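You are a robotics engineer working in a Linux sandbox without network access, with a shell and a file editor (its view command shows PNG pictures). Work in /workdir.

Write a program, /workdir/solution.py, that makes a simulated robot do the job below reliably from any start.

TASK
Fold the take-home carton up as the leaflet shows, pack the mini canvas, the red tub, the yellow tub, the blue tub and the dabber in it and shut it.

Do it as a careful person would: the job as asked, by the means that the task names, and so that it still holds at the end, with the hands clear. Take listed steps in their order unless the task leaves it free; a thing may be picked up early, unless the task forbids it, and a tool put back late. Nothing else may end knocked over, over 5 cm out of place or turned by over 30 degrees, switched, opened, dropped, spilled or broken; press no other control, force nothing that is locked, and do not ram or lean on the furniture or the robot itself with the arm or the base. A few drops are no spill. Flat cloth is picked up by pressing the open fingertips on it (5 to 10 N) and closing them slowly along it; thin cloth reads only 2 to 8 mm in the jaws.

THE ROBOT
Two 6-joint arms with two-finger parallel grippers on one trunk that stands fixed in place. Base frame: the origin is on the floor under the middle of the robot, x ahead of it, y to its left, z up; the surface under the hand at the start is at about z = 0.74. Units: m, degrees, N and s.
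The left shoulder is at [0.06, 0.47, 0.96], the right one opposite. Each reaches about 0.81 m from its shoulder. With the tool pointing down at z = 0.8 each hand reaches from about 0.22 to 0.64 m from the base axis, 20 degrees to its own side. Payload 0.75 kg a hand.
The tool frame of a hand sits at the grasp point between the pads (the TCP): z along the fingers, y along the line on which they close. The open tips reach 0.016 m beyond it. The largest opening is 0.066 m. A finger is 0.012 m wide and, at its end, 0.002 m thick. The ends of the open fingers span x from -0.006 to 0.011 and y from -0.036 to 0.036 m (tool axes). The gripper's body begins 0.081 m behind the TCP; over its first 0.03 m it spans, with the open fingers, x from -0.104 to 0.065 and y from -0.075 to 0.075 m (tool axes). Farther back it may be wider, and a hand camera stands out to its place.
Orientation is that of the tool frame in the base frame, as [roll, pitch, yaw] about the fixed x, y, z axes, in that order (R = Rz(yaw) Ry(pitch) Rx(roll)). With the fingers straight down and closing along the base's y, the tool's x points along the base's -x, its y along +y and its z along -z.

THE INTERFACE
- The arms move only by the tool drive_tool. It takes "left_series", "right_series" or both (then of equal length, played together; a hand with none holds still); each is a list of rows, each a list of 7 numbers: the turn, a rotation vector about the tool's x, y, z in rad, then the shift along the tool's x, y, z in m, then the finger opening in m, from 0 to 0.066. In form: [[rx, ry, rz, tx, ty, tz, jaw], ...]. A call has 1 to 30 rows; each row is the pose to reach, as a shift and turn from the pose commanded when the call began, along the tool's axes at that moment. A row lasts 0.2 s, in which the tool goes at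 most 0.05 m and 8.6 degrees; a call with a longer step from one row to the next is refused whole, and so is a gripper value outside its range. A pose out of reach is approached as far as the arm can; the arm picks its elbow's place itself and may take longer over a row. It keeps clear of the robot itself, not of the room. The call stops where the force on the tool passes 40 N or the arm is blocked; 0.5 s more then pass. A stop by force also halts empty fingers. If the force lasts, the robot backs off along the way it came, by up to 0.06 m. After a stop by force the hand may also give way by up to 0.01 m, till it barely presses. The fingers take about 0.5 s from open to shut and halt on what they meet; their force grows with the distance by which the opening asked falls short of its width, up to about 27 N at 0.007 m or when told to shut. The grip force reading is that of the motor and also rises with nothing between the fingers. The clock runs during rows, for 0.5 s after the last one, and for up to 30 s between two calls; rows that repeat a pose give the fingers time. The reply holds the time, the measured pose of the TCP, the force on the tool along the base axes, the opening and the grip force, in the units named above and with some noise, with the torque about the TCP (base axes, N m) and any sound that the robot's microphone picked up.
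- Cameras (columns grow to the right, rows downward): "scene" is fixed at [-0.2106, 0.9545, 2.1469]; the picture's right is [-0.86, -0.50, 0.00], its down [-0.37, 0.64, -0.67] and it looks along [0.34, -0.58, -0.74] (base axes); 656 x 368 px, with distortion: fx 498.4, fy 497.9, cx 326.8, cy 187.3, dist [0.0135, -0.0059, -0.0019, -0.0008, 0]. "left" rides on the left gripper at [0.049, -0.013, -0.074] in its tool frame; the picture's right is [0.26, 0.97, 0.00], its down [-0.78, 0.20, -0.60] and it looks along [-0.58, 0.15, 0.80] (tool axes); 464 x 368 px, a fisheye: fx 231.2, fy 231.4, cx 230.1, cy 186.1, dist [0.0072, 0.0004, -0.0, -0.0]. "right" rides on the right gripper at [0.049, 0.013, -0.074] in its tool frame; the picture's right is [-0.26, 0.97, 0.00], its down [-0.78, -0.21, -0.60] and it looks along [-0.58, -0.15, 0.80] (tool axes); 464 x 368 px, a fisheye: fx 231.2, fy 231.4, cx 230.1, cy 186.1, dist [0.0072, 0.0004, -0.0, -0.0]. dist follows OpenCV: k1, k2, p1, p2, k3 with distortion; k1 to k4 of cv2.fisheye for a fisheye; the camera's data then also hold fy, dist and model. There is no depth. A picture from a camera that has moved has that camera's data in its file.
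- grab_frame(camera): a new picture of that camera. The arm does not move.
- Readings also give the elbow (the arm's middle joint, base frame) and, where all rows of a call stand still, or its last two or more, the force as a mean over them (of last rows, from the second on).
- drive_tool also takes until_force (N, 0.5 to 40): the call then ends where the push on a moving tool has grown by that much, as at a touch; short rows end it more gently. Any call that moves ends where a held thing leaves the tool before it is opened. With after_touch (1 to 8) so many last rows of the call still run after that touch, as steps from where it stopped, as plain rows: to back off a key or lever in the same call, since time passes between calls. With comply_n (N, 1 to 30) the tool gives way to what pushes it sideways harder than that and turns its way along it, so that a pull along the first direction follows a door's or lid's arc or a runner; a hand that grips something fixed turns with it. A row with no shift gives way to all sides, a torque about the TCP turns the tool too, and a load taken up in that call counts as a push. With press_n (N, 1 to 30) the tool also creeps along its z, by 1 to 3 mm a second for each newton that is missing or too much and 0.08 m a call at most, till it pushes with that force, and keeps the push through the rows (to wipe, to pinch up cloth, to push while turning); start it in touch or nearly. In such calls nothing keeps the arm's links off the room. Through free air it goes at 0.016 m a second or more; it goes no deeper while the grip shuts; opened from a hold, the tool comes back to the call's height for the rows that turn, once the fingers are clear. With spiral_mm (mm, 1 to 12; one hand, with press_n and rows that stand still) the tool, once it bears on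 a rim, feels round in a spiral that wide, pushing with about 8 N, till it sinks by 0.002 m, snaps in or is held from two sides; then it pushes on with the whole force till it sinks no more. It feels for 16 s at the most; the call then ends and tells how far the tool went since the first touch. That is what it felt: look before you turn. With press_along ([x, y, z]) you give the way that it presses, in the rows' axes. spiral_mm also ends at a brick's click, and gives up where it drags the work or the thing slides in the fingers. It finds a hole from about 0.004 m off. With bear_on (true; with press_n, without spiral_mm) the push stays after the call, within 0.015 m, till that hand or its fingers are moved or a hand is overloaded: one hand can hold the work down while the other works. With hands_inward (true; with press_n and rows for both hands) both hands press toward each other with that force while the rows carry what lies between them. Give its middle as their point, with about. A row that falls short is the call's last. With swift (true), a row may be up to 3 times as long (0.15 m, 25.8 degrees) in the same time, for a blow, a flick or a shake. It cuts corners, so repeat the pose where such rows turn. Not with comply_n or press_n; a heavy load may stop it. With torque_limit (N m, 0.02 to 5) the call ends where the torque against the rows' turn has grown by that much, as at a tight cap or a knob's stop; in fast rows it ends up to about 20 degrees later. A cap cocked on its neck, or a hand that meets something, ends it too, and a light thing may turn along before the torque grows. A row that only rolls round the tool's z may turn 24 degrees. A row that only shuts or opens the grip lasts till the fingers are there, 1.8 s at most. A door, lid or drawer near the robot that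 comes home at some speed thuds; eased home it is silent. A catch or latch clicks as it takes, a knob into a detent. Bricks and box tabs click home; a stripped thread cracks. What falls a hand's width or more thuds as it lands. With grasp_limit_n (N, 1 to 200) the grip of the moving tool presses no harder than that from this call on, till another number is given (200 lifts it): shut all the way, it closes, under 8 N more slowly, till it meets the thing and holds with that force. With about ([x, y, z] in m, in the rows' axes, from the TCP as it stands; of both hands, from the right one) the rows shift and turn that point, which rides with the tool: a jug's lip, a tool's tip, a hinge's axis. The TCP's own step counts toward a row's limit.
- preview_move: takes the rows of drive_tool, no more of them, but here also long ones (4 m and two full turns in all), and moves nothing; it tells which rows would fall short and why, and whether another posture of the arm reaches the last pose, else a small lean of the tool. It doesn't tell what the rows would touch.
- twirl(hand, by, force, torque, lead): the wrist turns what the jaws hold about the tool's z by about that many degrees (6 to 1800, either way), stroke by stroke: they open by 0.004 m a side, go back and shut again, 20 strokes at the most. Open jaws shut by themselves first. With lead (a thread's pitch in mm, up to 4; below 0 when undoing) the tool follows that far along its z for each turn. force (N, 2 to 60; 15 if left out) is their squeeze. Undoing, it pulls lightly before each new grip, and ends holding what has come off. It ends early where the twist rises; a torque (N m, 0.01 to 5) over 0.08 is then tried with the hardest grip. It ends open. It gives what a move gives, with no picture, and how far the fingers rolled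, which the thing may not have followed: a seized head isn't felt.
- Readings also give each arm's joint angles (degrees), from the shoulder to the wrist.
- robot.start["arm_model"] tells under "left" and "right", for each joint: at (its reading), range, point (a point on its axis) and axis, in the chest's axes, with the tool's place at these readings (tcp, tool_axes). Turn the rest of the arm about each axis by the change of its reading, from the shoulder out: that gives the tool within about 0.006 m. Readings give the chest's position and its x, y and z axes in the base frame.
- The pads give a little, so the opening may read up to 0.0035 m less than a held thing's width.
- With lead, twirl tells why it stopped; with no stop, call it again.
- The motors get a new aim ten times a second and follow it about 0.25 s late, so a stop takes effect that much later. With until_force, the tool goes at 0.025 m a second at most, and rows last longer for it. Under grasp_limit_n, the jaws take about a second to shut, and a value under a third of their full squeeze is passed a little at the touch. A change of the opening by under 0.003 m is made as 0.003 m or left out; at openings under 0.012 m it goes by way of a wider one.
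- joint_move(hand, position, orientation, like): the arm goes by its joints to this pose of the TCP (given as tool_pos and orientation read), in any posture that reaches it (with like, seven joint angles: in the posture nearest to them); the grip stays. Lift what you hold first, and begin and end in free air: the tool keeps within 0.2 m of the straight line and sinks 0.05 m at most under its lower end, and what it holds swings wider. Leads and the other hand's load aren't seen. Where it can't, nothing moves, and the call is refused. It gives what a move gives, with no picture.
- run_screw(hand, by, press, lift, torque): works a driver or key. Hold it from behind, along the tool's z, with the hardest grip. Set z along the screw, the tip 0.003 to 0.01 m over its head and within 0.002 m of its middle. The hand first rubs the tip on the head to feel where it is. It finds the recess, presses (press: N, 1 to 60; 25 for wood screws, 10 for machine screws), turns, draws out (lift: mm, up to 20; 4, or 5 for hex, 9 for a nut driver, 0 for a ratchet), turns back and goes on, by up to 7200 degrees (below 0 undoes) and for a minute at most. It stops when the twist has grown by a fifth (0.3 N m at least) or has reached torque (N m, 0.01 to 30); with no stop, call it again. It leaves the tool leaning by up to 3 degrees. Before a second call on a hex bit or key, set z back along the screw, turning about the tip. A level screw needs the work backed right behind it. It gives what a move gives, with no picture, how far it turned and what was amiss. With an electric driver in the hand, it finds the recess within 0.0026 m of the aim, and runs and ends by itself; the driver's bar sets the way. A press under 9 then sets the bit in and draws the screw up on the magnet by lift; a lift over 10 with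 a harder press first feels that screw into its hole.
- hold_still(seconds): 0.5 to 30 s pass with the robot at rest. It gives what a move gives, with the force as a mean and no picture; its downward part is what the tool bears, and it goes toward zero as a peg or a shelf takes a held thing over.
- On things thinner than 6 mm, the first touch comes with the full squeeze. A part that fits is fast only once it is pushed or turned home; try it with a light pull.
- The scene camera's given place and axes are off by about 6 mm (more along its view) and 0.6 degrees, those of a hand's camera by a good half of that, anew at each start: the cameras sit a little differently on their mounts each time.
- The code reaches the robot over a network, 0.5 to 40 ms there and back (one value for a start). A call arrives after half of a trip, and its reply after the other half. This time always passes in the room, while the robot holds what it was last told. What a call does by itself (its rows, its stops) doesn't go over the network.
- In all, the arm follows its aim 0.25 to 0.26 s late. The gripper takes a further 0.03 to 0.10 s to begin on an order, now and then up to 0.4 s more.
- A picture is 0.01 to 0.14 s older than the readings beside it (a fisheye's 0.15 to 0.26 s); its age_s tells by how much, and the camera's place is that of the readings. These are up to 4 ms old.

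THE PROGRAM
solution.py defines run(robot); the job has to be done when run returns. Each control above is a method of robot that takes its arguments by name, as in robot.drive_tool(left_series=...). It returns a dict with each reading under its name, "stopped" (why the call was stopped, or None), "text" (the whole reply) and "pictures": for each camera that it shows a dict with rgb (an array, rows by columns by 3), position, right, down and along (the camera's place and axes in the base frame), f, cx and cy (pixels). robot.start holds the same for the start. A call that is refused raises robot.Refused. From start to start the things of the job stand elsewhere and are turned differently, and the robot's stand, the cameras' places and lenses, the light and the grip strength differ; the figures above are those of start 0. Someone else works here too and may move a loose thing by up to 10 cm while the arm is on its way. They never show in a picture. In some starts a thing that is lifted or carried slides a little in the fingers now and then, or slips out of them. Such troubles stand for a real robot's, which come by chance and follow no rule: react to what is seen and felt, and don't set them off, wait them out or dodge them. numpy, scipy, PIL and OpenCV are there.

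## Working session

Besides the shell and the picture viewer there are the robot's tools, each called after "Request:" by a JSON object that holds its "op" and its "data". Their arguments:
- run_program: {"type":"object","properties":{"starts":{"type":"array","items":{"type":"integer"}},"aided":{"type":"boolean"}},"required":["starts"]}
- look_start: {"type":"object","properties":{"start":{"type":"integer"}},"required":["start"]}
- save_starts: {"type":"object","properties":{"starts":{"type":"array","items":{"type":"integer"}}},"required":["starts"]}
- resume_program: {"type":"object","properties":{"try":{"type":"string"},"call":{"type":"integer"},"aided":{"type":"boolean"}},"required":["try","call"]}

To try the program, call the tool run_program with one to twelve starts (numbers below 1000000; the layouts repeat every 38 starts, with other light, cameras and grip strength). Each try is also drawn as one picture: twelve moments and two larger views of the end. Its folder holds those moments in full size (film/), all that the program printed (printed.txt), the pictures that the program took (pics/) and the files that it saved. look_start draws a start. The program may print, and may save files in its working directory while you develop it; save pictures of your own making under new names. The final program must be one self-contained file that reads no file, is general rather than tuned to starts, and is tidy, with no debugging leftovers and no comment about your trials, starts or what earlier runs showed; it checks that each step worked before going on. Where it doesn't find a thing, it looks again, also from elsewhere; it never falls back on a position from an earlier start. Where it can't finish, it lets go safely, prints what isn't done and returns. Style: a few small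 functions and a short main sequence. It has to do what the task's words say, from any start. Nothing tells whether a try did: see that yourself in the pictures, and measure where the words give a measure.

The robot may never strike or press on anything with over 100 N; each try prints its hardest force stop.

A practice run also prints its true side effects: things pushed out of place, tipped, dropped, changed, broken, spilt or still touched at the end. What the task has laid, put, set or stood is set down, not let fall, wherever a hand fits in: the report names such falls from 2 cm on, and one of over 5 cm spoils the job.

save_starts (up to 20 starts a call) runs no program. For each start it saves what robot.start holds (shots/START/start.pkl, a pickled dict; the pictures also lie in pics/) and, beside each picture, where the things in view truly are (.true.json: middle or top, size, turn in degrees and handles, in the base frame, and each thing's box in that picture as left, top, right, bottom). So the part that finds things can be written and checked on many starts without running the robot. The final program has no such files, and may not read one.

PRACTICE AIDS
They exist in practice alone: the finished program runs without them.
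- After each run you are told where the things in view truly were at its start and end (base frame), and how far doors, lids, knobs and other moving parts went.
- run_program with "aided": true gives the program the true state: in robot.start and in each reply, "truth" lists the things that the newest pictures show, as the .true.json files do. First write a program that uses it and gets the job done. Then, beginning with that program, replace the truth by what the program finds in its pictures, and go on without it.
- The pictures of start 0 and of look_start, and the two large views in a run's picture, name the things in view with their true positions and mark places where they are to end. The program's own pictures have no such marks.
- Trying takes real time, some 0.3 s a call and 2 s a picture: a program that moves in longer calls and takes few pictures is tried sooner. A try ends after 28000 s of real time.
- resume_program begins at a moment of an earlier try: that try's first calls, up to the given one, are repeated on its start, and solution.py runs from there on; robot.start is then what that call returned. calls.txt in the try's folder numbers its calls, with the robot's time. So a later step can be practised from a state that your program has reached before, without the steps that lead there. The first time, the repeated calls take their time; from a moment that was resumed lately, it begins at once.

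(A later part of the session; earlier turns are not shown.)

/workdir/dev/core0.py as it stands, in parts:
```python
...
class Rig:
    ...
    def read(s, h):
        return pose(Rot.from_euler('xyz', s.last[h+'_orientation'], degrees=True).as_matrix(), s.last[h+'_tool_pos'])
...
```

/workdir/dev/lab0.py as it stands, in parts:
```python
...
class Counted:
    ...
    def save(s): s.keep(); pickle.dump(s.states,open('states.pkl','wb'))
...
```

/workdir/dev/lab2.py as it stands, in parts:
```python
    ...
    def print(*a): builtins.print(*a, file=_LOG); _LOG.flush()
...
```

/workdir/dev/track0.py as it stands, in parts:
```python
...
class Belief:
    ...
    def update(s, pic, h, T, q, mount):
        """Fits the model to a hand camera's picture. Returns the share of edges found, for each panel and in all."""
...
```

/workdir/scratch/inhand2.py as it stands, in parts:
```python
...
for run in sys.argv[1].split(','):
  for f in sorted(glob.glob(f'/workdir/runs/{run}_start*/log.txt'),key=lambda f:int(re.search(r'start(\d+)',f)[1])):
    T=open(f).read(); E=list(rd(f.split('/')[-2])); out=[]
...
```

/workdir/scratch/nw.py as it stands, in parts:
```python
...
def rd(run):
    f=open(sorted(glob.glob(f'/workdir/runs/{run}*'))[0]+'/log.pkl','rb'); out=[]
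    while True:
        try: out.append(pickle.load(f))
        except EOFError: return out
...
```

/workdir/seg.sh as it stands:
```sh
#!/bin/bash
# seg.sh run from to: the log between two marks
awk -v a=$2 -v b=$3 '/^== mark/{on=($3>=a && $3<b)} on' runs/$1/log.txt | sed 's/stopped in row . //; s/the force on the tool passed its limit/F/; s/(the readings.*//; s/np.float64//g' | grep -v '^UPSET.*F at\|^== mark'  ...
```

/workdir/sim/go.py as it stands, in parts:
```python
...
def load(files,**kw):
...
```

```bash
cd /workdir; cat dev/lab2.py; cat scratch/looks.py
```

```text
# ================================================================ development harness
import builtins, pickle, traceback
np.set_printoptions(suppress=True, linewidth=200)
SIM = globals().get('SIM'); OPT = globals().get('OPT', {})
if not SIM:
    _LOG = open('log.txt', 'w')
    def print(*a): builtins.print(*a, file=_LOG); _LOG.flush()
NICE = {'left side':'sideL','right side':'sideR','left front ear':'fearL','right front ear':'fearR','left back ear':'bearL','right back ear':'bearR','front wall':'front','wall top':'top','inner wall':'inner','back wall':'back','lid':'lid','lid flap':'flap','left lid wing':'wingL','right lid wing':'wingR'}
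VIEW = dict(az=-100, el=15, width=.45)
def _bel(b): return {k: v for k, v in b.__dict__.items() if k not in ('debug', 'views')}
def _revive(cls, d): o = cls.__new__(cls); o.__dict__.update(d); return o
class Counted:
    def __init__(s, robot, n=0): s._r = robot; s.n = n; s.start = robot.start; s.Refused = robot.Refused; s.rig = None; s.states = {}; s.clock = 0
    def __getattr__(s, name):
        def call(**kw):
            s.n += 1; r = getattr(s._r, name)(**kw); s.clock = r.get('clock', s.clock)
            if s.rig: s.rig.note(r)
            if name == 'grab_frame' and s.rig: s.rig.seen.update(s.rig.fresh)
            return r
        return call
class Lab(Rig):
    def __init__(s, robot):
        s.truth = {}; s.fresh = set(); s.seen = set(); s.said = {}; s.moan = None; s.step = 0; s.last_fit = ''; super().__init__(robot); s.note(robot.start); robot.rig = s
    def note(s, r):
        if r.get('truth'): s.fresh = set()
        for t in r.get('truth') or []:
            n = t['name'].replace('take-home ', '').replace('carton ', ''); n = NICE.get(n, n); s.truth[n] = t; s.fresh.add(n)
    def take(s, r):
        super().take(r)
        extra = [l for l in r['text'].split('\n') if l and not l.startswith(('left_', 'right_', 'clock', 'chest', 'stops so far', 'left joints', 'right joints'))]
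        if extra or r['stopped']:
            m = ' '.join(extra or [r['stopped']]).replace(', approached as far as the arm can', '').replace('(the readings are from after the stop)', '').replace('the commanded pose is now the measured one', '')[:170]; key = ''.join(c for c in m if c.isalpha())
            if key != s.moan: print('   !!', s.robot.n, m)
            s.moan = key
        if SIM and SIM.hits: print('   !! hits', s.robot.n, SIM.hits); SIM.hits = {}
    def views(s, hands):
        s.seen = set(); return super().views(hands)
    def keep(s, views, beliefs, tag):
        if SIM: return OPT.get('looks') and SIM.frames.extend(cv2.resize(v.rgb, OPT['view']['size']) for v in views)
        pics = [dict(cam=v.hand, jpg=cv2.imencode('.jpg', v.rgb, [cv2.IMWRITE_JPEG_QUALITY, 93])[1], read=v.read, q=v.q, gap=s.arm[v.hand].gap, camera=v.camera.__dict__) for v in views]
        pickle.dump(dict(n=s.robot.n, tag=tag, doing=s.doing, pics=pics, beliefs=[_bel(b) for b in beliefs], truth={n: s.truth[n] for n in s.seen}), open('log.pkl', 'ab'))
    def really(s, name, view):
        s.keep([view], [s.belief], name); t = s.truth.get(name) if name in s.seen else None
        return f"true {t['centre']} {t['yaw']}" if t else ''
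    def errors(s, b):
        out = {n: b.angles()[n] - s.truth[n]['now'] for n in HINGES if n in s.seen}
        if 'carton' in s.seen:
            t = s.truth['carton']; C = b.carton(); out.update(mm=1000 * norm(C[:2, 3] - t['centre'][:2]), yaw=yaw_of(C) - t['yaw'])
        return out
    def told(s, views, beliefs, best):
        s.keep(views, beliefs, 'look'); e = s.errors(best)
        print(f" see {s.robot.n} {''.join(v.hand[0] for v in views)} {best.share:.2f} {best.fits}", ' '.join(f'{n}{v:+.0f}' for n, v in e.items() if abs(v) > (3.5 if n != 'mm' else 7)))
        if best.share > .5:
            wrong = {n: s.truth[n]['now'] for n in HINGES if abs(e.get(n, 0)) > 20}
            if wrong or e.get('mm', 0) > 25: print('WRONG', s.robot.n, {n: round(v) for n, v in e.items() if abs(v) > 20})
            if wrong and OPT.get('mend'): best.__dict__.update({k: v for k, v in best.guessing(wrong, 3).__dict__.items() if k in 'xP'})
    def report(s):
        a = s.belief.angles(); C = s.belief.carton(); was = s.__dict__.setdefault('reported', {}); out = []
        for n in HINGES:
            t = s.truth.get(n, {}).get('now', np.nan) if n in s.seen else np.nan
            if abs(a[n] - was.get(n, 0)) > 4 or abs(a[n] - t) > 6: out.append(f'{n}={a[n]:.0f}({t:.0f})'); was[n] = a[n]
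        print(f'  -> {s.robot.n} t={s.robot.clock:.0f}', C[:2, 3].round(3), round(yaw_of(C)), *out)
    def state(s, tag, *hands, view=None, both=0):
        if not OPT.get('log', 1): return
        C = s.belief.carton(); out = f' #{s.robot.n} {tag}'
        for h in hands:
            a = s.arm[h]
            if h != hands[0] and not both: out += f' | hold {norm(a.force):.0f}'; continue
            out += f" | {h[0]} {(apply(inv(C) @ s.tool(h), TIP) * 1000).round(0)} e{(C[:3, :3].T @ (a.read - a.goal)[:3, 3] * 1000).round(0)} F{(C[:3, :3].T @ a.force).round(0)} gap {a.gap * 1000:.1f}/{a.grip:.0f}"
        new = {n: s.truth[n]['now'] for n in HINGES if n in s.fresh and abs(s.truth[n]['now'] - s.said.get(n, 0)) > 1.6}; s.said.update(new)
        t = s.truth.get('carton'); out += ' | ' + ' '.join(f'{n}={v:.0f}' for n, v in new.items()) + (f" | {t['centre']} {t['yaw']} {t['tilt']}" if t else '')
        print(out.replace('. ', ' ').replace('.]', ']').replace('  ', ' ').replace('[ ', '['))
        if SIM and OPT.get('touch'): print('      ', SIM.touch())
        if SIM and OPT.get('view'): SIM.view(**{**VIEW, **OPT['view']}, tag=tag)
def mark(g, step):
    late = not isinstance(step, str) and g.robot.clock > OPT.get('until', 1e9)
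    if not isinstance(step, str): g.step = [any(x is step for x in st) for st in STAGES].index(True); step = step.name
    if OPT.get('upto') == step or late: raise KeyboardInterrupt
    print(f'== mark {g.robot.n} {step}')
    d = {k: v for k, v in g.__dict__.items() if k not in ('robot', 'arm', 'belief', 'camera', 'bars')}
    d['done'] = [(x.what, x.name) for x, v in g.bars.items() if v == x.keep]
    d.update(arm={h: dict(a.__dict__, load=a.load and tuple(a.load)) for h, a in g.arm.items()}, camera={h: c.__dict__ for h, c in g.camera.items()}, belief=_bel(g.belief))
    if SIM: return pickle.dump((SIM.state(), pickle.dumps(d)), open(f"/workdir/scratch/marks/{OPT.get('id', 'a')}{g.robot.n}.pkl", 'wb'))
    g.robot.states[g.robot.n] = pickle.dumps(d); pickle.dump(g.robot.states, open('states.pkl', 'wb'))
def _rig(r):
    st = globals().get('RESUME')
    if not st: return Lab(r)
    d = pickle.loads(st[1]); g = _revive(Lab, d); g.arm = {h: _revive(Arm, dict(a, load=a['load'] and Load(*a['load']))) for h, a in d['arm'].items()}
    g.camera = {h: _revive(Camera, c) for h, c in d['camera'].items()}; g.belief = _revive(Belief, dict(d['belief'], views=None)); g.robot = r; r.rig = g; r.n = st[0]
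    g.bars = {x: x.keep for st in STAGES for x in st if (x.what, x.name) in d.get('done', [])}
    return g
def run(robot):
    g = _rig(Counted(robot))
    try:
        if 'main' in globals(): main(g)
        else:
            if not globals().get('RESUME'):
                if SIM and OPT.get('first'):
                    g.step = [any(x.name == OPT['first'] for x in st) for st in STAGES].index(True); setup(g)
                    g.bars = {x: -99 for x in itertools.takewhile(lambda x: x.name != OPT['first'], STAGES[g.step])}
                else: survey(g)
            for k, stage in list(enumerate(STAGES))[g.step:]:
                if k: g.locked = TRAY
                if k == 3 and OPT.get('nopack'): continue
                work_through(g, [x for x in stage if g.bars.get(x) != -99]); print('DONE', k, round(g.robot.clock))
            print('FINISHED')
    except KeyboardInterrupt: mark(g, 'end'); return g
    except (GaveUp, Upset) as why: print('GAVEUP', why)
    except Exception: print('ERROR', traceback.format_exc())
    mark(g, 'end'); stand_back(g)
    if not SIM: g.robot.grab_frame(camera='scene')
    return g
def setup(g):
    t = g.truth['carton']; g.belief = g.belief.placed(on_table(*t['centre'][:2], t['yaw']), .003, 1).guessing({n: g.truth[n]['now'] for n in HINGES}, 2); g.near_edge = SIM.P['edge']
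    g.boards = [on_table(x, y, yaw + 90) for x, y, yaw in SIM.P['boards'] or []]
    views = views_from(g, STATIONS[1])
    for hand, camera in g.camera.items(): camera.tint = table_tint([view for view in views if view.hand == hand])
    g.adopt(views, [g.belief])
exec(open('/workdir/scratch/nw.py').read())
run=sys.argv[1]; ns=[int(a) for a in sys.argv[2:]]; ims=[]
for e in rd(run):
    if e['n'] in ns:
        vs=[mkview(p) for p in e['pics']]
        best=max((revive(Belief,b).seeing(vs) for b in e['beliefs']),key=lambda b:b.score)
        for v in vs:
            B=best.fitted(v); ims.append(overlay(v,B,f"{e['n']} {v.hand} {B.share:.2f}"))
sheet(ims,3)
```

```bash
cd /workdir; python3 - <<'E'
from PIL import Image
ims=[Image.open(f'runs/050_start51/pics/{n}.png').convert('RGB') for n in ('009_right','010_left','020_left','021_right','028_left','029_right')]
W,H=ims[0].size
S=Image.new('RGB',(3*W,2*H))
for i,m in enumerate(ims): S.paste(m,((i%3)*W,(i//3)*H))
S.save('scratch/a.png')
E
cat runs/050_start51/printed.txt | head -20; ls runs/050_start51 runs/050_start51/film; cat src/03_model.py
```

```text
runs/050_start51:
calls.txt
film
film.png
log.pkl
log.txt
pics
printed.txt
solution.py
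states.pkl

runs/050_start51/film:
00_0s.png
01_10s.png
02_10s.png
03_16s.png
04_21s.png
05_21s.png
06_28s.png
07_28s.png
08_35s.png
09_37s.png
10_37s.png
11_37s.png
# ---------------------------------------------------------------- The carton's build
# Its frame lies under the middle of the base, with y toward the lid. L and R are its left and right as seen from the front
# wall; fear and bear are the front and back ears.

CARD = 0.0028
SPAN = dict(side=48.5, front=48.2, top=6.8, inner=44.6, back=48., lid=183.2, wing=40.6, flap=38.7)
SLOTS = [np.array([(k * 33, -92.1), (k * 69.5, -92.1), (k * 69.5, -87.3), (k * 33, -87.3)][::-k]) / 1000 for k in (-1, 1)]


def cut_blank():
    """For each panel its parent, a point on its crease, the crease's axis and its outline on the flat blank."""
    middle = dict(base=(None, 0, 1, [(91.5, -96.5), (91.5, 96.5)]),
                  front=('base', -96.5, -1, [(93.6, -144.7), (93.6, -96.5)]),
                  top=('front', -144.7, -1, [(89.7, -151.5), (90, -144.7)]),
                  inner=('top', -151.5, -1, [(32.5, -196.1), (35, -199), (66, -199), (68.5, -196.1), (86.6, -196.1), (89.7, -151.5)]),
                  back=('base', 96.5, 1, [(92, 96.5), (92, 144.5)]),
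                  lid=('back', 144.5, 1, [(86.7, 144.5), (86.7, 327.7)]),
                  flap=('lid', 327.7, 1, [(81.5, 327.7), (69.5, 366.4)]))
    right = dict(side=('base', (91.5, 0), (0, -1), [(91.5, -93.3), (140, -93.3), (140, 93.3), (91.5, 93.3)]),
                 fear=('side', (0, -93.3), (-1, 0), [(95.3, -152), (128, -152), (138.1, -133), (138.1, -93.3), (95.3, -93.3)]),
                 bear=('side', (0, 93.3), (1, 0), [(95.3, 93.3), (138.1, 93.3), (138.1, 128), (128, 147.1), (95.3, 147.1)]),
                 wing=('lid', (86.7, 0), (0, -1), [(86.7, 149.2), (97, 152.4), (107, 160.6), (117, 173.6), (127.3, 193), (127.3, 304.5), (86.7, 320.2)]))
    panels = {name: (parent, (0, y), (sense, 0), half + [(-u, v) for u, v in half[::-1]]) for name, (parent, y, sense, half) in middle.items()}
    for (end, k), (name, (parent, point, axis, outline)) in itertools.product((('L', -1), ('R', 1)), right.items()):
        panels[name + end] = parent + end * (parent in right), (k * point[0], point[1]), (axis[0], k * axis[1]), [(k * u, v) for u, v in outline][::k]
    return {name: (parent, np.array([*point, 500 * CARD]) / 1000, np.array([*axis, 0.]), np.array(outline) / 1000)
            for name, (parent, point, axis, outline) in panels.items()}


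PANELS = cut_blank()
NAMES = list(PANELS)
HINGES = NAMES[1:]


def lineage(name):
    return [] if name == 'base' else lineage(PANELS[name][0]) + [name]


def fold(angles):
    """Each panel's pose in the carton's frame at these crease angles."""
    frames = {'base': np.eye(4)}
    for name in HINGES:
        parent, point, axis, _ = PANELS[name]
        frames[name] = frames[parent] @ about(point, axis, angles.get(name, 0.))
    return frames


def hull(outline):
    """Outward normals and distances of the lines that bound an outline."""
    planes = ConvexHull(outline).equations
    return planes[:, :2], -planes[:, 2]


def beyond(bounds, points):
    """How far points lie outside a hull, seen from above; below 0 inside it."""
    return (points[..., :2] @ bounds[0].T - bounds[1]).max(-1)


MOVED_BY = np.array([[hinge in lineage(name) for hinge in HINGES] for name in NAMES])
HULLS = [hull(PANELS[name][3]) for name in NAMES]


def border_points():
    """Points along the panels' borders: panel, place, outward normal, and the panel that is creased on there (or -1)."""
    found = []
    for i, name in enumerate(NAMES):
        for outline in [PANELS[name][3]] + SLOTS * (name == 'base'):
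            for a, b in zip(outline, np.roll(outline, -1, 0)):
                out, count = unit([(b - a)[1], -(b - a)[0]]), round(norm(b - a) / 0.005)
                for p in a + np.outer(np.arange(count) + 0.5, b - a) / max(count, 1):
                    joined = [j for j, bounds in enumerate(HULLS) if j != i and beyond(bounds, p + 0.0005 * out) < 0]
                    if not joined or joined[0] > i:
                        found += [(i, (*p, z), (*out, 0), joined[0] if joined else -1) for z in (0, CARD)]
    return [np.array(column) for column in zip(*found)]


EDGE_PANEL, EDGE_POINT, EDGE_OUT, EDGE_CREASE = border_points()


def panel_hits(frames, eye, points):
    """For each panel, where the line of sight to each point meets it (1 is at the point), or inf."""
    hits = np.full((len(NAMES), len(points)), np.inf)
    for i, bounds in enumerate(HULLS):
        start = apply(inv(frames[i]), eye)
        ray = apply(inv(frames[i]), points) - start
        for z in (0.0003, CARD - 0.0003):
            t = (z - start[2]) / np.where(abs(ray[:, 2]) < 1e-9, 1e-9, ray[:, 2])
            hits[i] = np.minimum(hits[i], np.where((beyond(bounds, start + ray * t[:, None]) < -0.0003) & (t > 0), t, np.inf))
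    return hits
```

View /workdir/scratch/a.png

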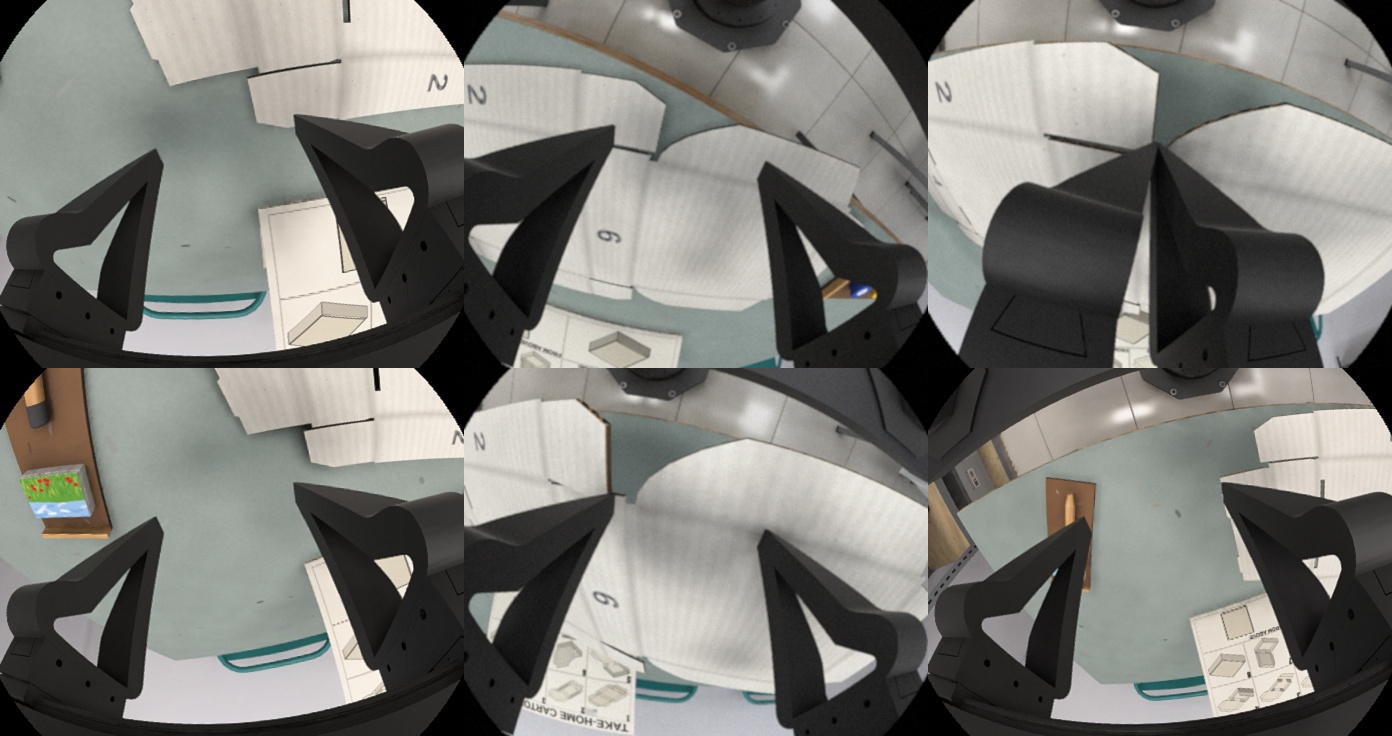

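```bash
cd /workdir; grep -h "stances front r along -\?95" runs/04[0-9]_*/log.txt runs/050_*/log.txt | sed 's/.*; back l/back l/; s/ score.*//' | sort | uniq -c | sort -rn; python3 - <<'E'
import pickle
f=open('runs/050_start51/log.pkl','rb')
while True:
    try: e=pickle.load(f)
    except EOFError: break
    print(e['n'],[(p['cam'],round(p['gap']*1000,1),p['read'][:3,3].round(3).tolist()) for p in e['pics']])
E
```

```text
     17 back l along -104 lean 0 tilt 0 side 1
     15 back l along -104 lean 15 tilt 0 side 1
      7 back l along 104 lean -30 tilt 0 side 1
      7 back l along 104 lean -15 tilt -12 side 1
      7 back l along -104 lean 30 tilt 0 side 1
      6 back l along -104 lean 15 tilt 0 side -1
      4 back l along -104 lean 15 tilt -24 side 1
      3 back l along 104 lean -30 tilt -12 side 1
      2 back l along 104 lean -30 tilt 0 side -1
      2 back l along 104 lean -30 tilt -12 side -1
      2 back l along 104 lean -15 tilt 0 side 1
      2 back l along -104 lean 30 tilt -12 side -1
      2 back l along -104 lean 15 tilt -12 side -1
      2 back l along -104 lean -15 tilt 0 side 1
      1 back l along 104 lean 0 tilt 0 side 1
      1 back l along 104 lean 0 tilt 0 side -1
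      1 back l along 104 lean -30 tilt -24 side 1
      1 back l along 104 lean -15 tilt -12 side -1
      1 back l along -104 lean 30 tilt -12 side 1
      1 back l along -104 lean 0 tilt 0 side -1
      1 back l along -104 lean 0 tilt -12 side 1
6 [('left', 65.9, [0.282, 0.201, 1.024]), ('right', 65.9, [0.282, -0.198, 1.022]), ('left', 65.9, [0.322, 0.401, 0.987]), ('right', 65.9, [0.318, -0.396, 0.982])]
9 [('right', 65.9, [0.574, -0.268, 0.803]), ('left', 65.9, [0.269, -0.01, 0.806])]
18 [('left', 0.0, [0.295, 0.052, 0.86]), ('right', 65.6, [0.485, -0.281, 0.857])]
25 [('left', 65.9, [0.28, 0.201, 1.016]), ('right', 65.6, [0.28, -0.203, 1.017])]
28 [('left', 65.9, [0.427, 0.322, 0.964]), ('right', 65.6, [0.421, -0.322, 0.968])]
31 [('left', 65.9, [0.358, 0.115, 1.032]), ('right', 65.6, [0.359, -0.121, 1.027])]
34 [('left', 65.9, [0.324, 0.398, 0.978]), ('right', 65.6, [0.32, -0.401, 0.98])]
```

```bash
cd /workdir; grep -nE '^ACT|^MOVE|GAVEUP|DONE|UPSET|FINISHED|ERROR|thud|WRONG|MENDED|^  ->' runs/050_start45/log.txt | awk '/DONE 0/{on=1} on' | cut -c1-170 | head -70
```

```text
268:DONE 0 543
271:MOVE carry [ 0.37  -0.135] -1
275:  -> 432 t=559 [ 0.372 -0.138] 1 front=90(89)
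277:ACT wingR lift 4.9
295:  -> 467 t=598 [ 0.374 -0.134] 1 wingR=55(53)
297:ACT wingR lay 10.7
307:  -> 486 t=619 [ 0.374 -0.133] 0 wingR=100(97)
309:ACT wingL lift 4.0
329:  -> 523 t=660 [ 0.376 -0.133] 1 wingL=50(50)
331:ACT wingL lay 2.3
341:  -> 542 t=681 [ 0.377 -0.132] 1 wingL=96(95) wingR=95(97)
343:ACT flap lift 5.7
361:  -> 577 t=720 [ 0.376 -0.13 ] 1 flap=51(48)
363:ACT flap lay 8.0
371:  -> 593 t=741 [ 0.376 -0.127] 0 flap=67(67)
372:DONE 1 741
375:MOVE carry [ 0.385 -0.085] 0
379:  -> 603 t=755 [ 0.382 -0.084] -1 sideL=92(89)
381:ACT back lift_lid 9.7
385:UPSET 607 stopped in row 5 (right hand): the force on the tool passed its limit at 40 N (the readings are from after the stop); the commanded pose is now the measured
387:  -> 614 t=766 [ 0.384 -0.085] 0
389:ACT back lift_lid 10.0
392:UPSET 618 stopped in row 5 (right hand): the force on the tool passed its limit at 40 N (the readings are from after the stop); the commanded pose is now the measured
394:  -> 625 t=778 [ 0.384 -0.083] 0
396:ACT back raise_back 8.7
402:UPSET 636 stopped in row 7 (left hand): the force on the tool passed its limit at 41 N (the readings are from after the stop); the commanded pose is now the measured 
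404:  -> 643 t=799 [ 0.378 -0.077] 3 back=4(nan) lid=42(46) flap=72(67)
405:DONE 2 799
407:ACT mini canvas search 4
419:  -> 646 t=803 [ 0.377 -0.078] 3
421:ACT mini canvas pick 14.4
427:  -> 655 t=815 [ 0.377 -0.078] 3
429:ACT mini canvas place 4
434:  -> 664 t=824 [ 0.371 -0.076] 1
436:ACT red tub pick 11.0
442:  -> 673 t=836 [ 0.371 -0.076] 1
444:ACT red tub place 4
448:  -> 682 t=846 [ 0.372 -0.077] 2
450:ACT yellow tub pick 13.4
456:  -> 691 t=858 [ 0.372 -0.077] 2
458:ACT yellow tub place 4
462:  -> 700 t=867 [ 0.372 -0.08 ] 2
464:ACT blue tub pick 10.9
470:  -> 709 t=878 [ 0.372 -0.08 ] 2
472:ACT blue tub place 4
476:  -> 718 t=887 [ 0.37 -0.08] 2
478:ACT dabber pick 13.8
484:  -> 727 t=898 [ 0.37 -0.08] 2
486:ACT dabber place 4
490:  -> 736 t=907 [ 0.373 -0.077] 3
491:DONE 3 907
493:ACT lid shut 13.4
497:UPSET 745 stopped in row 7 (left hand): the force on the tool passed its limit at 43 N (the readings are from after the stop); the commanded pose is now the measured 
499:  -> 752 t=924 [ 0.37  -0.075] 4
501:ACT lid shut 12.4
505:UPSET 761 stopped in row 7 (left hand): the force on the tool passed its limit at 43 N (the readings are from after the stop); the commanded pose is now the measured 
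507:  -> 768 t=943 [ 0.369 -0.075] 4 back=-0(nan) lid=46(46)
509:ACT lid shut 12.2
513:UPSET 777 stopped in row 7 (left hand): the force on the tool passed its limit at 43 N (the readings are from after the stop); the commanded pose is now the measured 
515:  -> 784 t=961 [ 0.367 -0.076] 2
517:ACT lid shut 13.4
521:UPSET 793 stopped in row 7 (left hand): the force on the tool passed its limit at 45 N (the readings are from after the stop); the commanded pose is now the measured 
523:  -> 800 t=980 [ 0.367 -0.075] 3
525:ACT lid shut 12.2
529:UPSET 809 stopped in row 7 (left hand): the force on the tool passed its limit at 44 N (the readings are from after the stop); the commanded pose is now the measured 
531:  -> 816 t=998 [ 0.368 -0.075] 3
533:ACT lid shut 11.8
537:UPSET 825 stopped in row 7 (left hand): the force on the tool passed its limit at 42 N (the readings are from after the stop); the commanded pose is now the measured 
539:  -> 832 t=1018 [ 0.365 -0.076] 2
541:ACT lid shut 9.7
```

```bash
cd /workdir; W=200 ./seg.sh 050_start45 593 643; W=200 ./seg.sh 050_start45 736 770; python3 scratch/looks.py 050_start45 606 607 617 632 633 634 635 643
```

```text
 here -21.2; (0,0,0) 9.1
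MOVE carry [ 0.385 -0.085] 0
 stances sideL r along 20 lean -8 tilt 0 side 1 score 13.8;
 see 595 r 0.78 0.78x199 top+5 inner-4
 see 603 lr 0.86 0.85x86 0.86x291 top+5 inner-4
  -> 603 t=755 [ 0.382 -0.084] -1 sideL=92(89)
ACT back lift_lid 9.7
 stances flap l along 0 lean -8 tilt 0 side 1 score 9.7; sideL r along -30 lean 0 tilt 0 side 1 score 14.8;
 see 606 lr 0.84 0.84x136 0.84x374 top+5 inner-4
   !! 607 (right hand): F at 40 N ; 
 see 614 lr 0.89 0.91x167 0.89x301 top+5 inner-4
  -> 614 t=766 [ 0.384 -0.085] 0
ACT back lift_lid 10.0
 stances flap l along 0 lean -8 tilt 0 side 1 score 10.0; sideL r along -30 lean 0 tilt 0 side -1 score 14.1;
 see 617 lr 0.86 0.87x96 0.86x188 top+6
 see 625 lr 0.89 0.90x169 0.89x302 top+5 inner-4
  -> 625 t=778 [ 0.384 -0.083] 0
ACT back raise_back 8.7
 stances back l along 0 lean -8 tilt 0 side 1 score 8.7; sideL r along -30 lean -30 tilt 0 side -1 score 10.3;
 see 628 lr 0.81 0.81x142 0.81x281 top+5 inner-4
 see 632 l 0.86 0.86x142 top+4
 #635 raise /1 | l [5 191 189] e[1 3 0] F[-4 4 -2] gap 0.0/25 | hold 18 | top=86 inner=93 lid=62 | [0.392, -0.084, 0.741] -1.0 0
   !! 636 (left hand): F at 41 N ; 
 see 643 lr 0.90 0.92x182 0.90x320 top+4 lid-4 flap+4
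  -> 643 t=799 [ 0.378 -0.077] 3 back=4(nan) lid=42(46) flap=72(67)
DONE 2 799
ACT lid shut 13.4
 stances front r along 0 lean 0 tilt 0 side -1 score 13.4; back l along 0 lean 0 tilt 0 side 1 score 14.4;
 see 739 rl 0.80 0.75x215 0.80x397 top+4 flap+5
 #744 swing | l [-3 189 193] e[-3 1 4] F[-6 6 -1] gap 0.0/26 | hold 5 | lid=65 | [0.371, -0.078, 0.741] 4.0 0
 see 752 lr 0.90 0.92x175 0.90x314 top+4 flap+5
  -> 752 t=924 [ 0.37  -0.075] 4
ACT lid shut 12.4
 stances front r along 0 lean 8 tilt 0 side -1 score 12.4; back l along 0 lean 8 tilt 0 side 1 score 13.4;
 see 755 rl 0.80 0.81x199 0.80x414 top+4 flap+6
 #760 swing | l [-5 188 192] e[0 -1 3] F[-6 5 -0] gap 0.0/24 | hold 5 | | [0.371, -0.078, 0.741] 4.0 0
 see 768 lr 0.89 0.93x180 0.89x320 top+4 flap+6
  -> 768 t=943 [ 0.369 -0.075] 4 back=-0(nan) lid=46(46)
ACT lid shut 12.2
 stances front r along 0 lean -8 tilt 0 side -1 score 12.2; back l along 0 lean 18 tilt 0 side 1 score 12.2;
 see 771 rl 0.78 0.74x274 0.78x470 top+4 flap+7
 #776 swing | l [-4 195 193] e[0 5 4] F[-8 5 -1] gap 0.0/24 | hold 6 | | [0.37, -0.078, 0.741] 4.0 0
 see 784 lr 0.91 0.93x177 0.91x321 top+4 flap+6
  -> 784 t=961 [ 0.367 -0.076] 2
```

View /workdir/scratch/a.png

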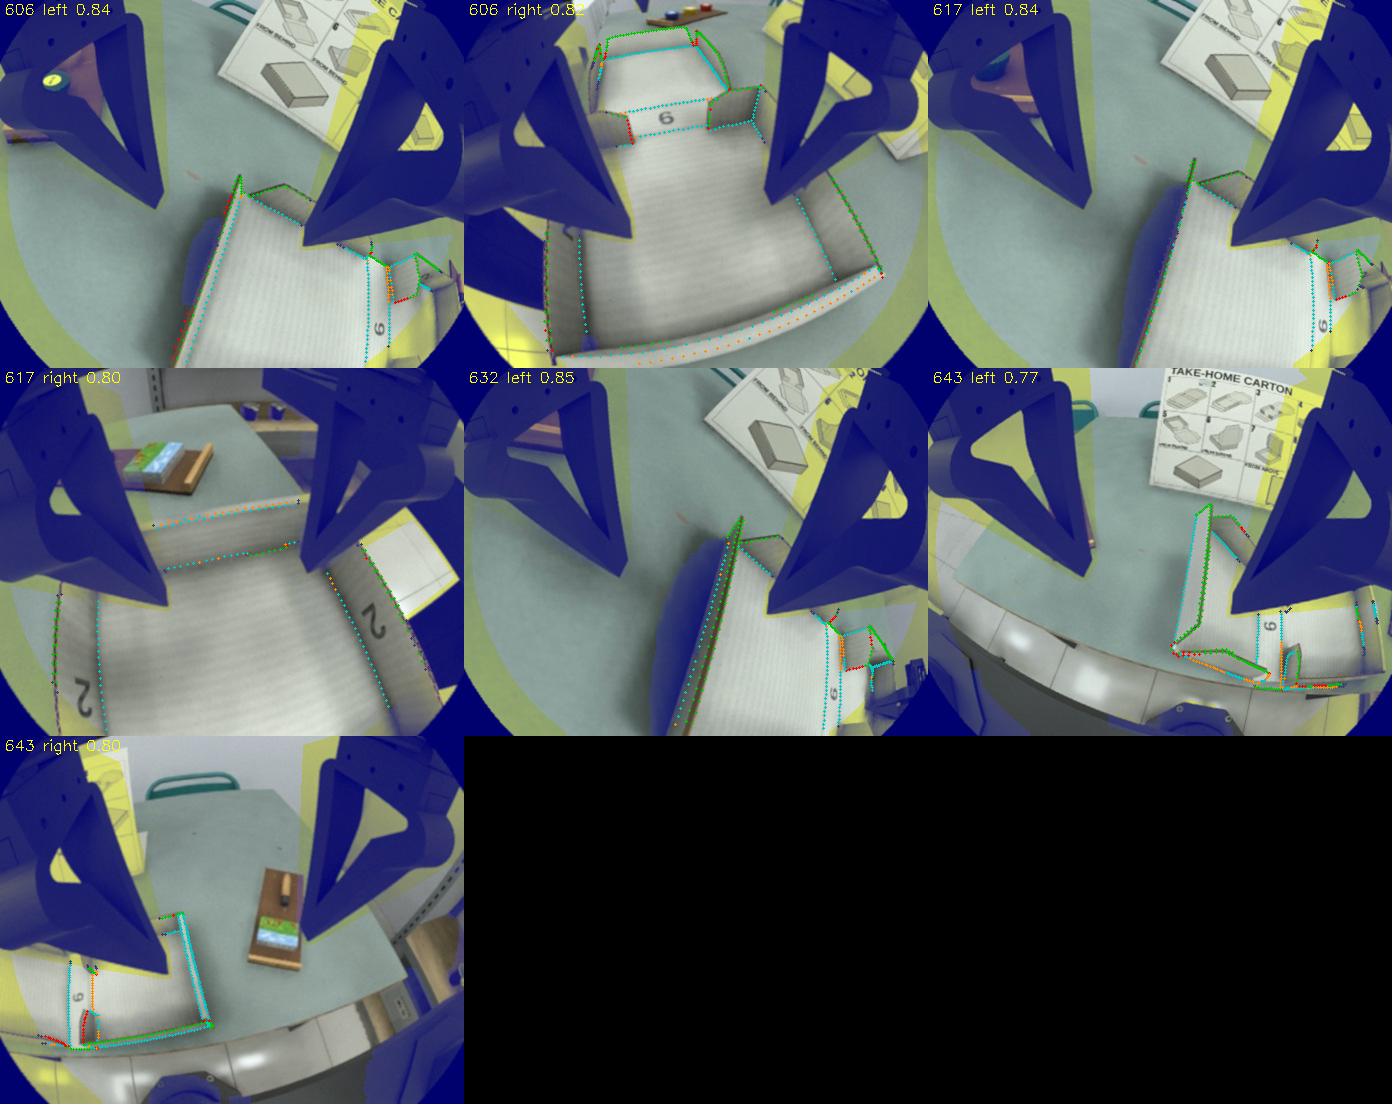

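```bash
cd /workdir; cat scratch/nw.py | head -30; cat > scratch/backs.py <<'E'
exec(open('/workdir/scratch/nw.py').read())
import glob,re
for run in sys.argv[1:]:
  for d in sorted(glob.glob(f'runs/{run}_start*')):
    L=open(d+'/log.txt').read()
    if 'DONE 1' not in L: continue
    n0=int(re.findall(r'== mark (\d+)',L[L.index('DONE 1'):])[0])
    m=re.findall(r'== mark (\d+)',L[L.index('DONE 2'):]) if 'DONE 2' in L else []
    n1=int(m[0]) if m else 10**6
    out=[];T={};last=None
    for e in rd(d.split('/')[1]):
        T.update({k:v.get('now') for k,v in e['truth'].items()})
        if n0-1<=e['n']<=n1:
            s=' '.join(f"{T.get(k,-99):.0f}" for k in ('bearL','bearR','back','lid'))
            if s!=last: out.append(f"{e['doing'][:6]}:{s}")
            last=s
    print(d[5:].replace('start',''),' | '.join(out))
E
python3 scratch/backs.py 048 049 050
```

```text
import sys,pickle,os,glob,types,time
os.environ['OMP_NUM_THREADS']=os.environ['OPENBLAS_NUM_THREADS']='1'
for f in sorted(glob.glob('/workdir/src/[01]*.py')): exec(compile(open(f).read(),f,'exec'))
cv2.setNumThreads(1); np.set_printoptions(suppress=True,linewidth=200)
def revive(cls,d): o=cls.__new__(cls); o.__dict__.update(d); return o
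def mkview(p):
    rgb=p['rgb'] if 'rgb' in p else cv2.imdecode(p['jpg'],1)
    return View(rgb,revive(Camera,p['camera']),types.SimpleNamespace(hand=p['cam'],read=p['read'],q=p['q'],gap=p['gap']))
def rd(run):
    f=open(sorted(glob.glob(f'/workdir/runs/{run}*'))[0]+'/log.pkl','rb'); out=[]
    while True:
        try: out.append(pickle.load(f))
        except EOFError: return out
def overlay(v,B,tag='',sc=1.):
    im=v.rgb[:,:,::-1].copy(); im[v.blind>0,0]=110; im=cv2.resize(im,None,fx=sc,fy=sc,interpolation=cv2.INTER_CUBIC)
    if B is not None and hasattr(B,'debug'):
        uv,n,kind,hidden,total,r=B.debug
        for p,k,h,t in zip(uv,kind,hidden,total):
            c=(120,60,60) if h else ((0,200,0) if k<2 else (200,200,0)) if t>.15 else (0,0,255) if k<2 else (0,140,255)
            cv2.circle(im,tuple(((p+.5)*sc).astype(int).tolist()),1,c,-1)
    im=cv2.rotate(im,cv2.ROTATE_180); cv2.putText(im,tag,(4,14),0,.5,(0,255,255),1); return im
def sheet(ims,cols):
    while len(ims)%cols: ims.append(ims[0]*0)
    cv2.imwrite('/workdir/scratch/a.png',np.vstack([np.hstack(ims[i:i+cols]) for i in range(0,len(ims),cols)]))
050_38 lay:95 95 -0 0 | carry:95 95 0 0 | lift_l:95 95 0 -0
050_40 lay:96 97 -0 0 | carry:96 97 0 0
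050_41 lay:98 95 -0 0
050_42 lay:95 96 -0 0
050_43 lift:97 96 -0 0 | carry:97 96 0 0 | lift_l:97 96 0 -0
050_45 lay:96 96 -0 0 | lift_l:96 96 -0 -0 | raise_:96 96 -0 46
050_46 lay:95 95 -0 0
050_50 lay:96 95 -0 -0
050_52 lay:97 96 -0 0 | lift_l:97 96 -0 -0
050_53 lay:96 96 -0 0 | lift_l:96 96 -0 -0 | raise_:96 96 -0 -2
050_57 lay:96 97 -0 0
```

```bash
cd /workdir; for d in runs/050_*; do echo "$d: $(awk '/^ACT|^MOVE/{a=$2" "$3" "$4} /^ *#/{t=$2} /^ see/{t="see"} /^UPSET/{printf "[%s|%s|%s %s] ", a, t, $2, ($3=="stopped"? $6 $7 $18:$4 $5 $6)}' $d/log.txt | cut -c1-420)"; done
```

```text
runs/050_start38: [wingL lift 2.2|see|478 posewasout] [wingL lift 2.0|see|497 2(left40] [wingL lift 4.1|see|574 4(left40] 
runs/050_start40: [sideL lift 2.1|see|82 posewasout] [sideL lift 3.1|see|98 posewasout] [bearL fold_ear 6.3|see|220 5(right40] [front roll_front 9.7|see|308 5(left40] [front roll_front 7.3|over|409 2(right60] [front roll_front 5.2|see|420 holdinghandhas] 
runs/050_start41: [sideR lift 5.1|see|44 4(left40] 
runs/050_start42: 
runs/050_start43: [slide [ 0.38|see|18 cartondoesnot] [sideR lift 4.5|edge|54 12(left40] [front roll_front 6.6|see|327 3(right40] [flap lift 6.0|edge|522 9(right40] 
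runs/050_start45: [back lift_lid 9.7|see|607 5(right40] [back lift_lid 10.0|see|618 5(right40] [back raise_back 8.7|raise|636 7(left41] [lid shut 13.4|swing|745 7(left43] [lid shut 12.4|swing|761 7(left43] [lid shut 12.2|swing|777 7(left43] [lid shut 13.4|swing|793 7(left45] [lid shut 12.2|swing|809 7(left44] [lid shut 11.8|swing|825 7(left42] [lid shut 9.7|swing|841 7(left43] [lid shut 13.4|swing|857 7(left44] [lid shut 13.4|swing|87
runs/050_start46: 
runs/050_start50: 
runs/050_start51: [slide [ 0.39|see|18 cartondoesnot] 
runs/050_start52: [back lift_lid 9.8|see|503 4(right40] [back lift_lid 10.8|see|514 5(right40] [back raise_back 2.4|see|532 3(left40] 
runs/050_start53: [bearR fold_ear 6.1|see|186 5(right40] [wingR lay 10.5|see|402 cartondoesnot] [wingL lift 4.6|up|427 posewasout] [back lift_lid 6.8|see|553 5(right40] [back raise_back 2.4|see|588 5(left40] [back raise_back 1.9|see|604 1(left43] 
runs/050_start57: 
```

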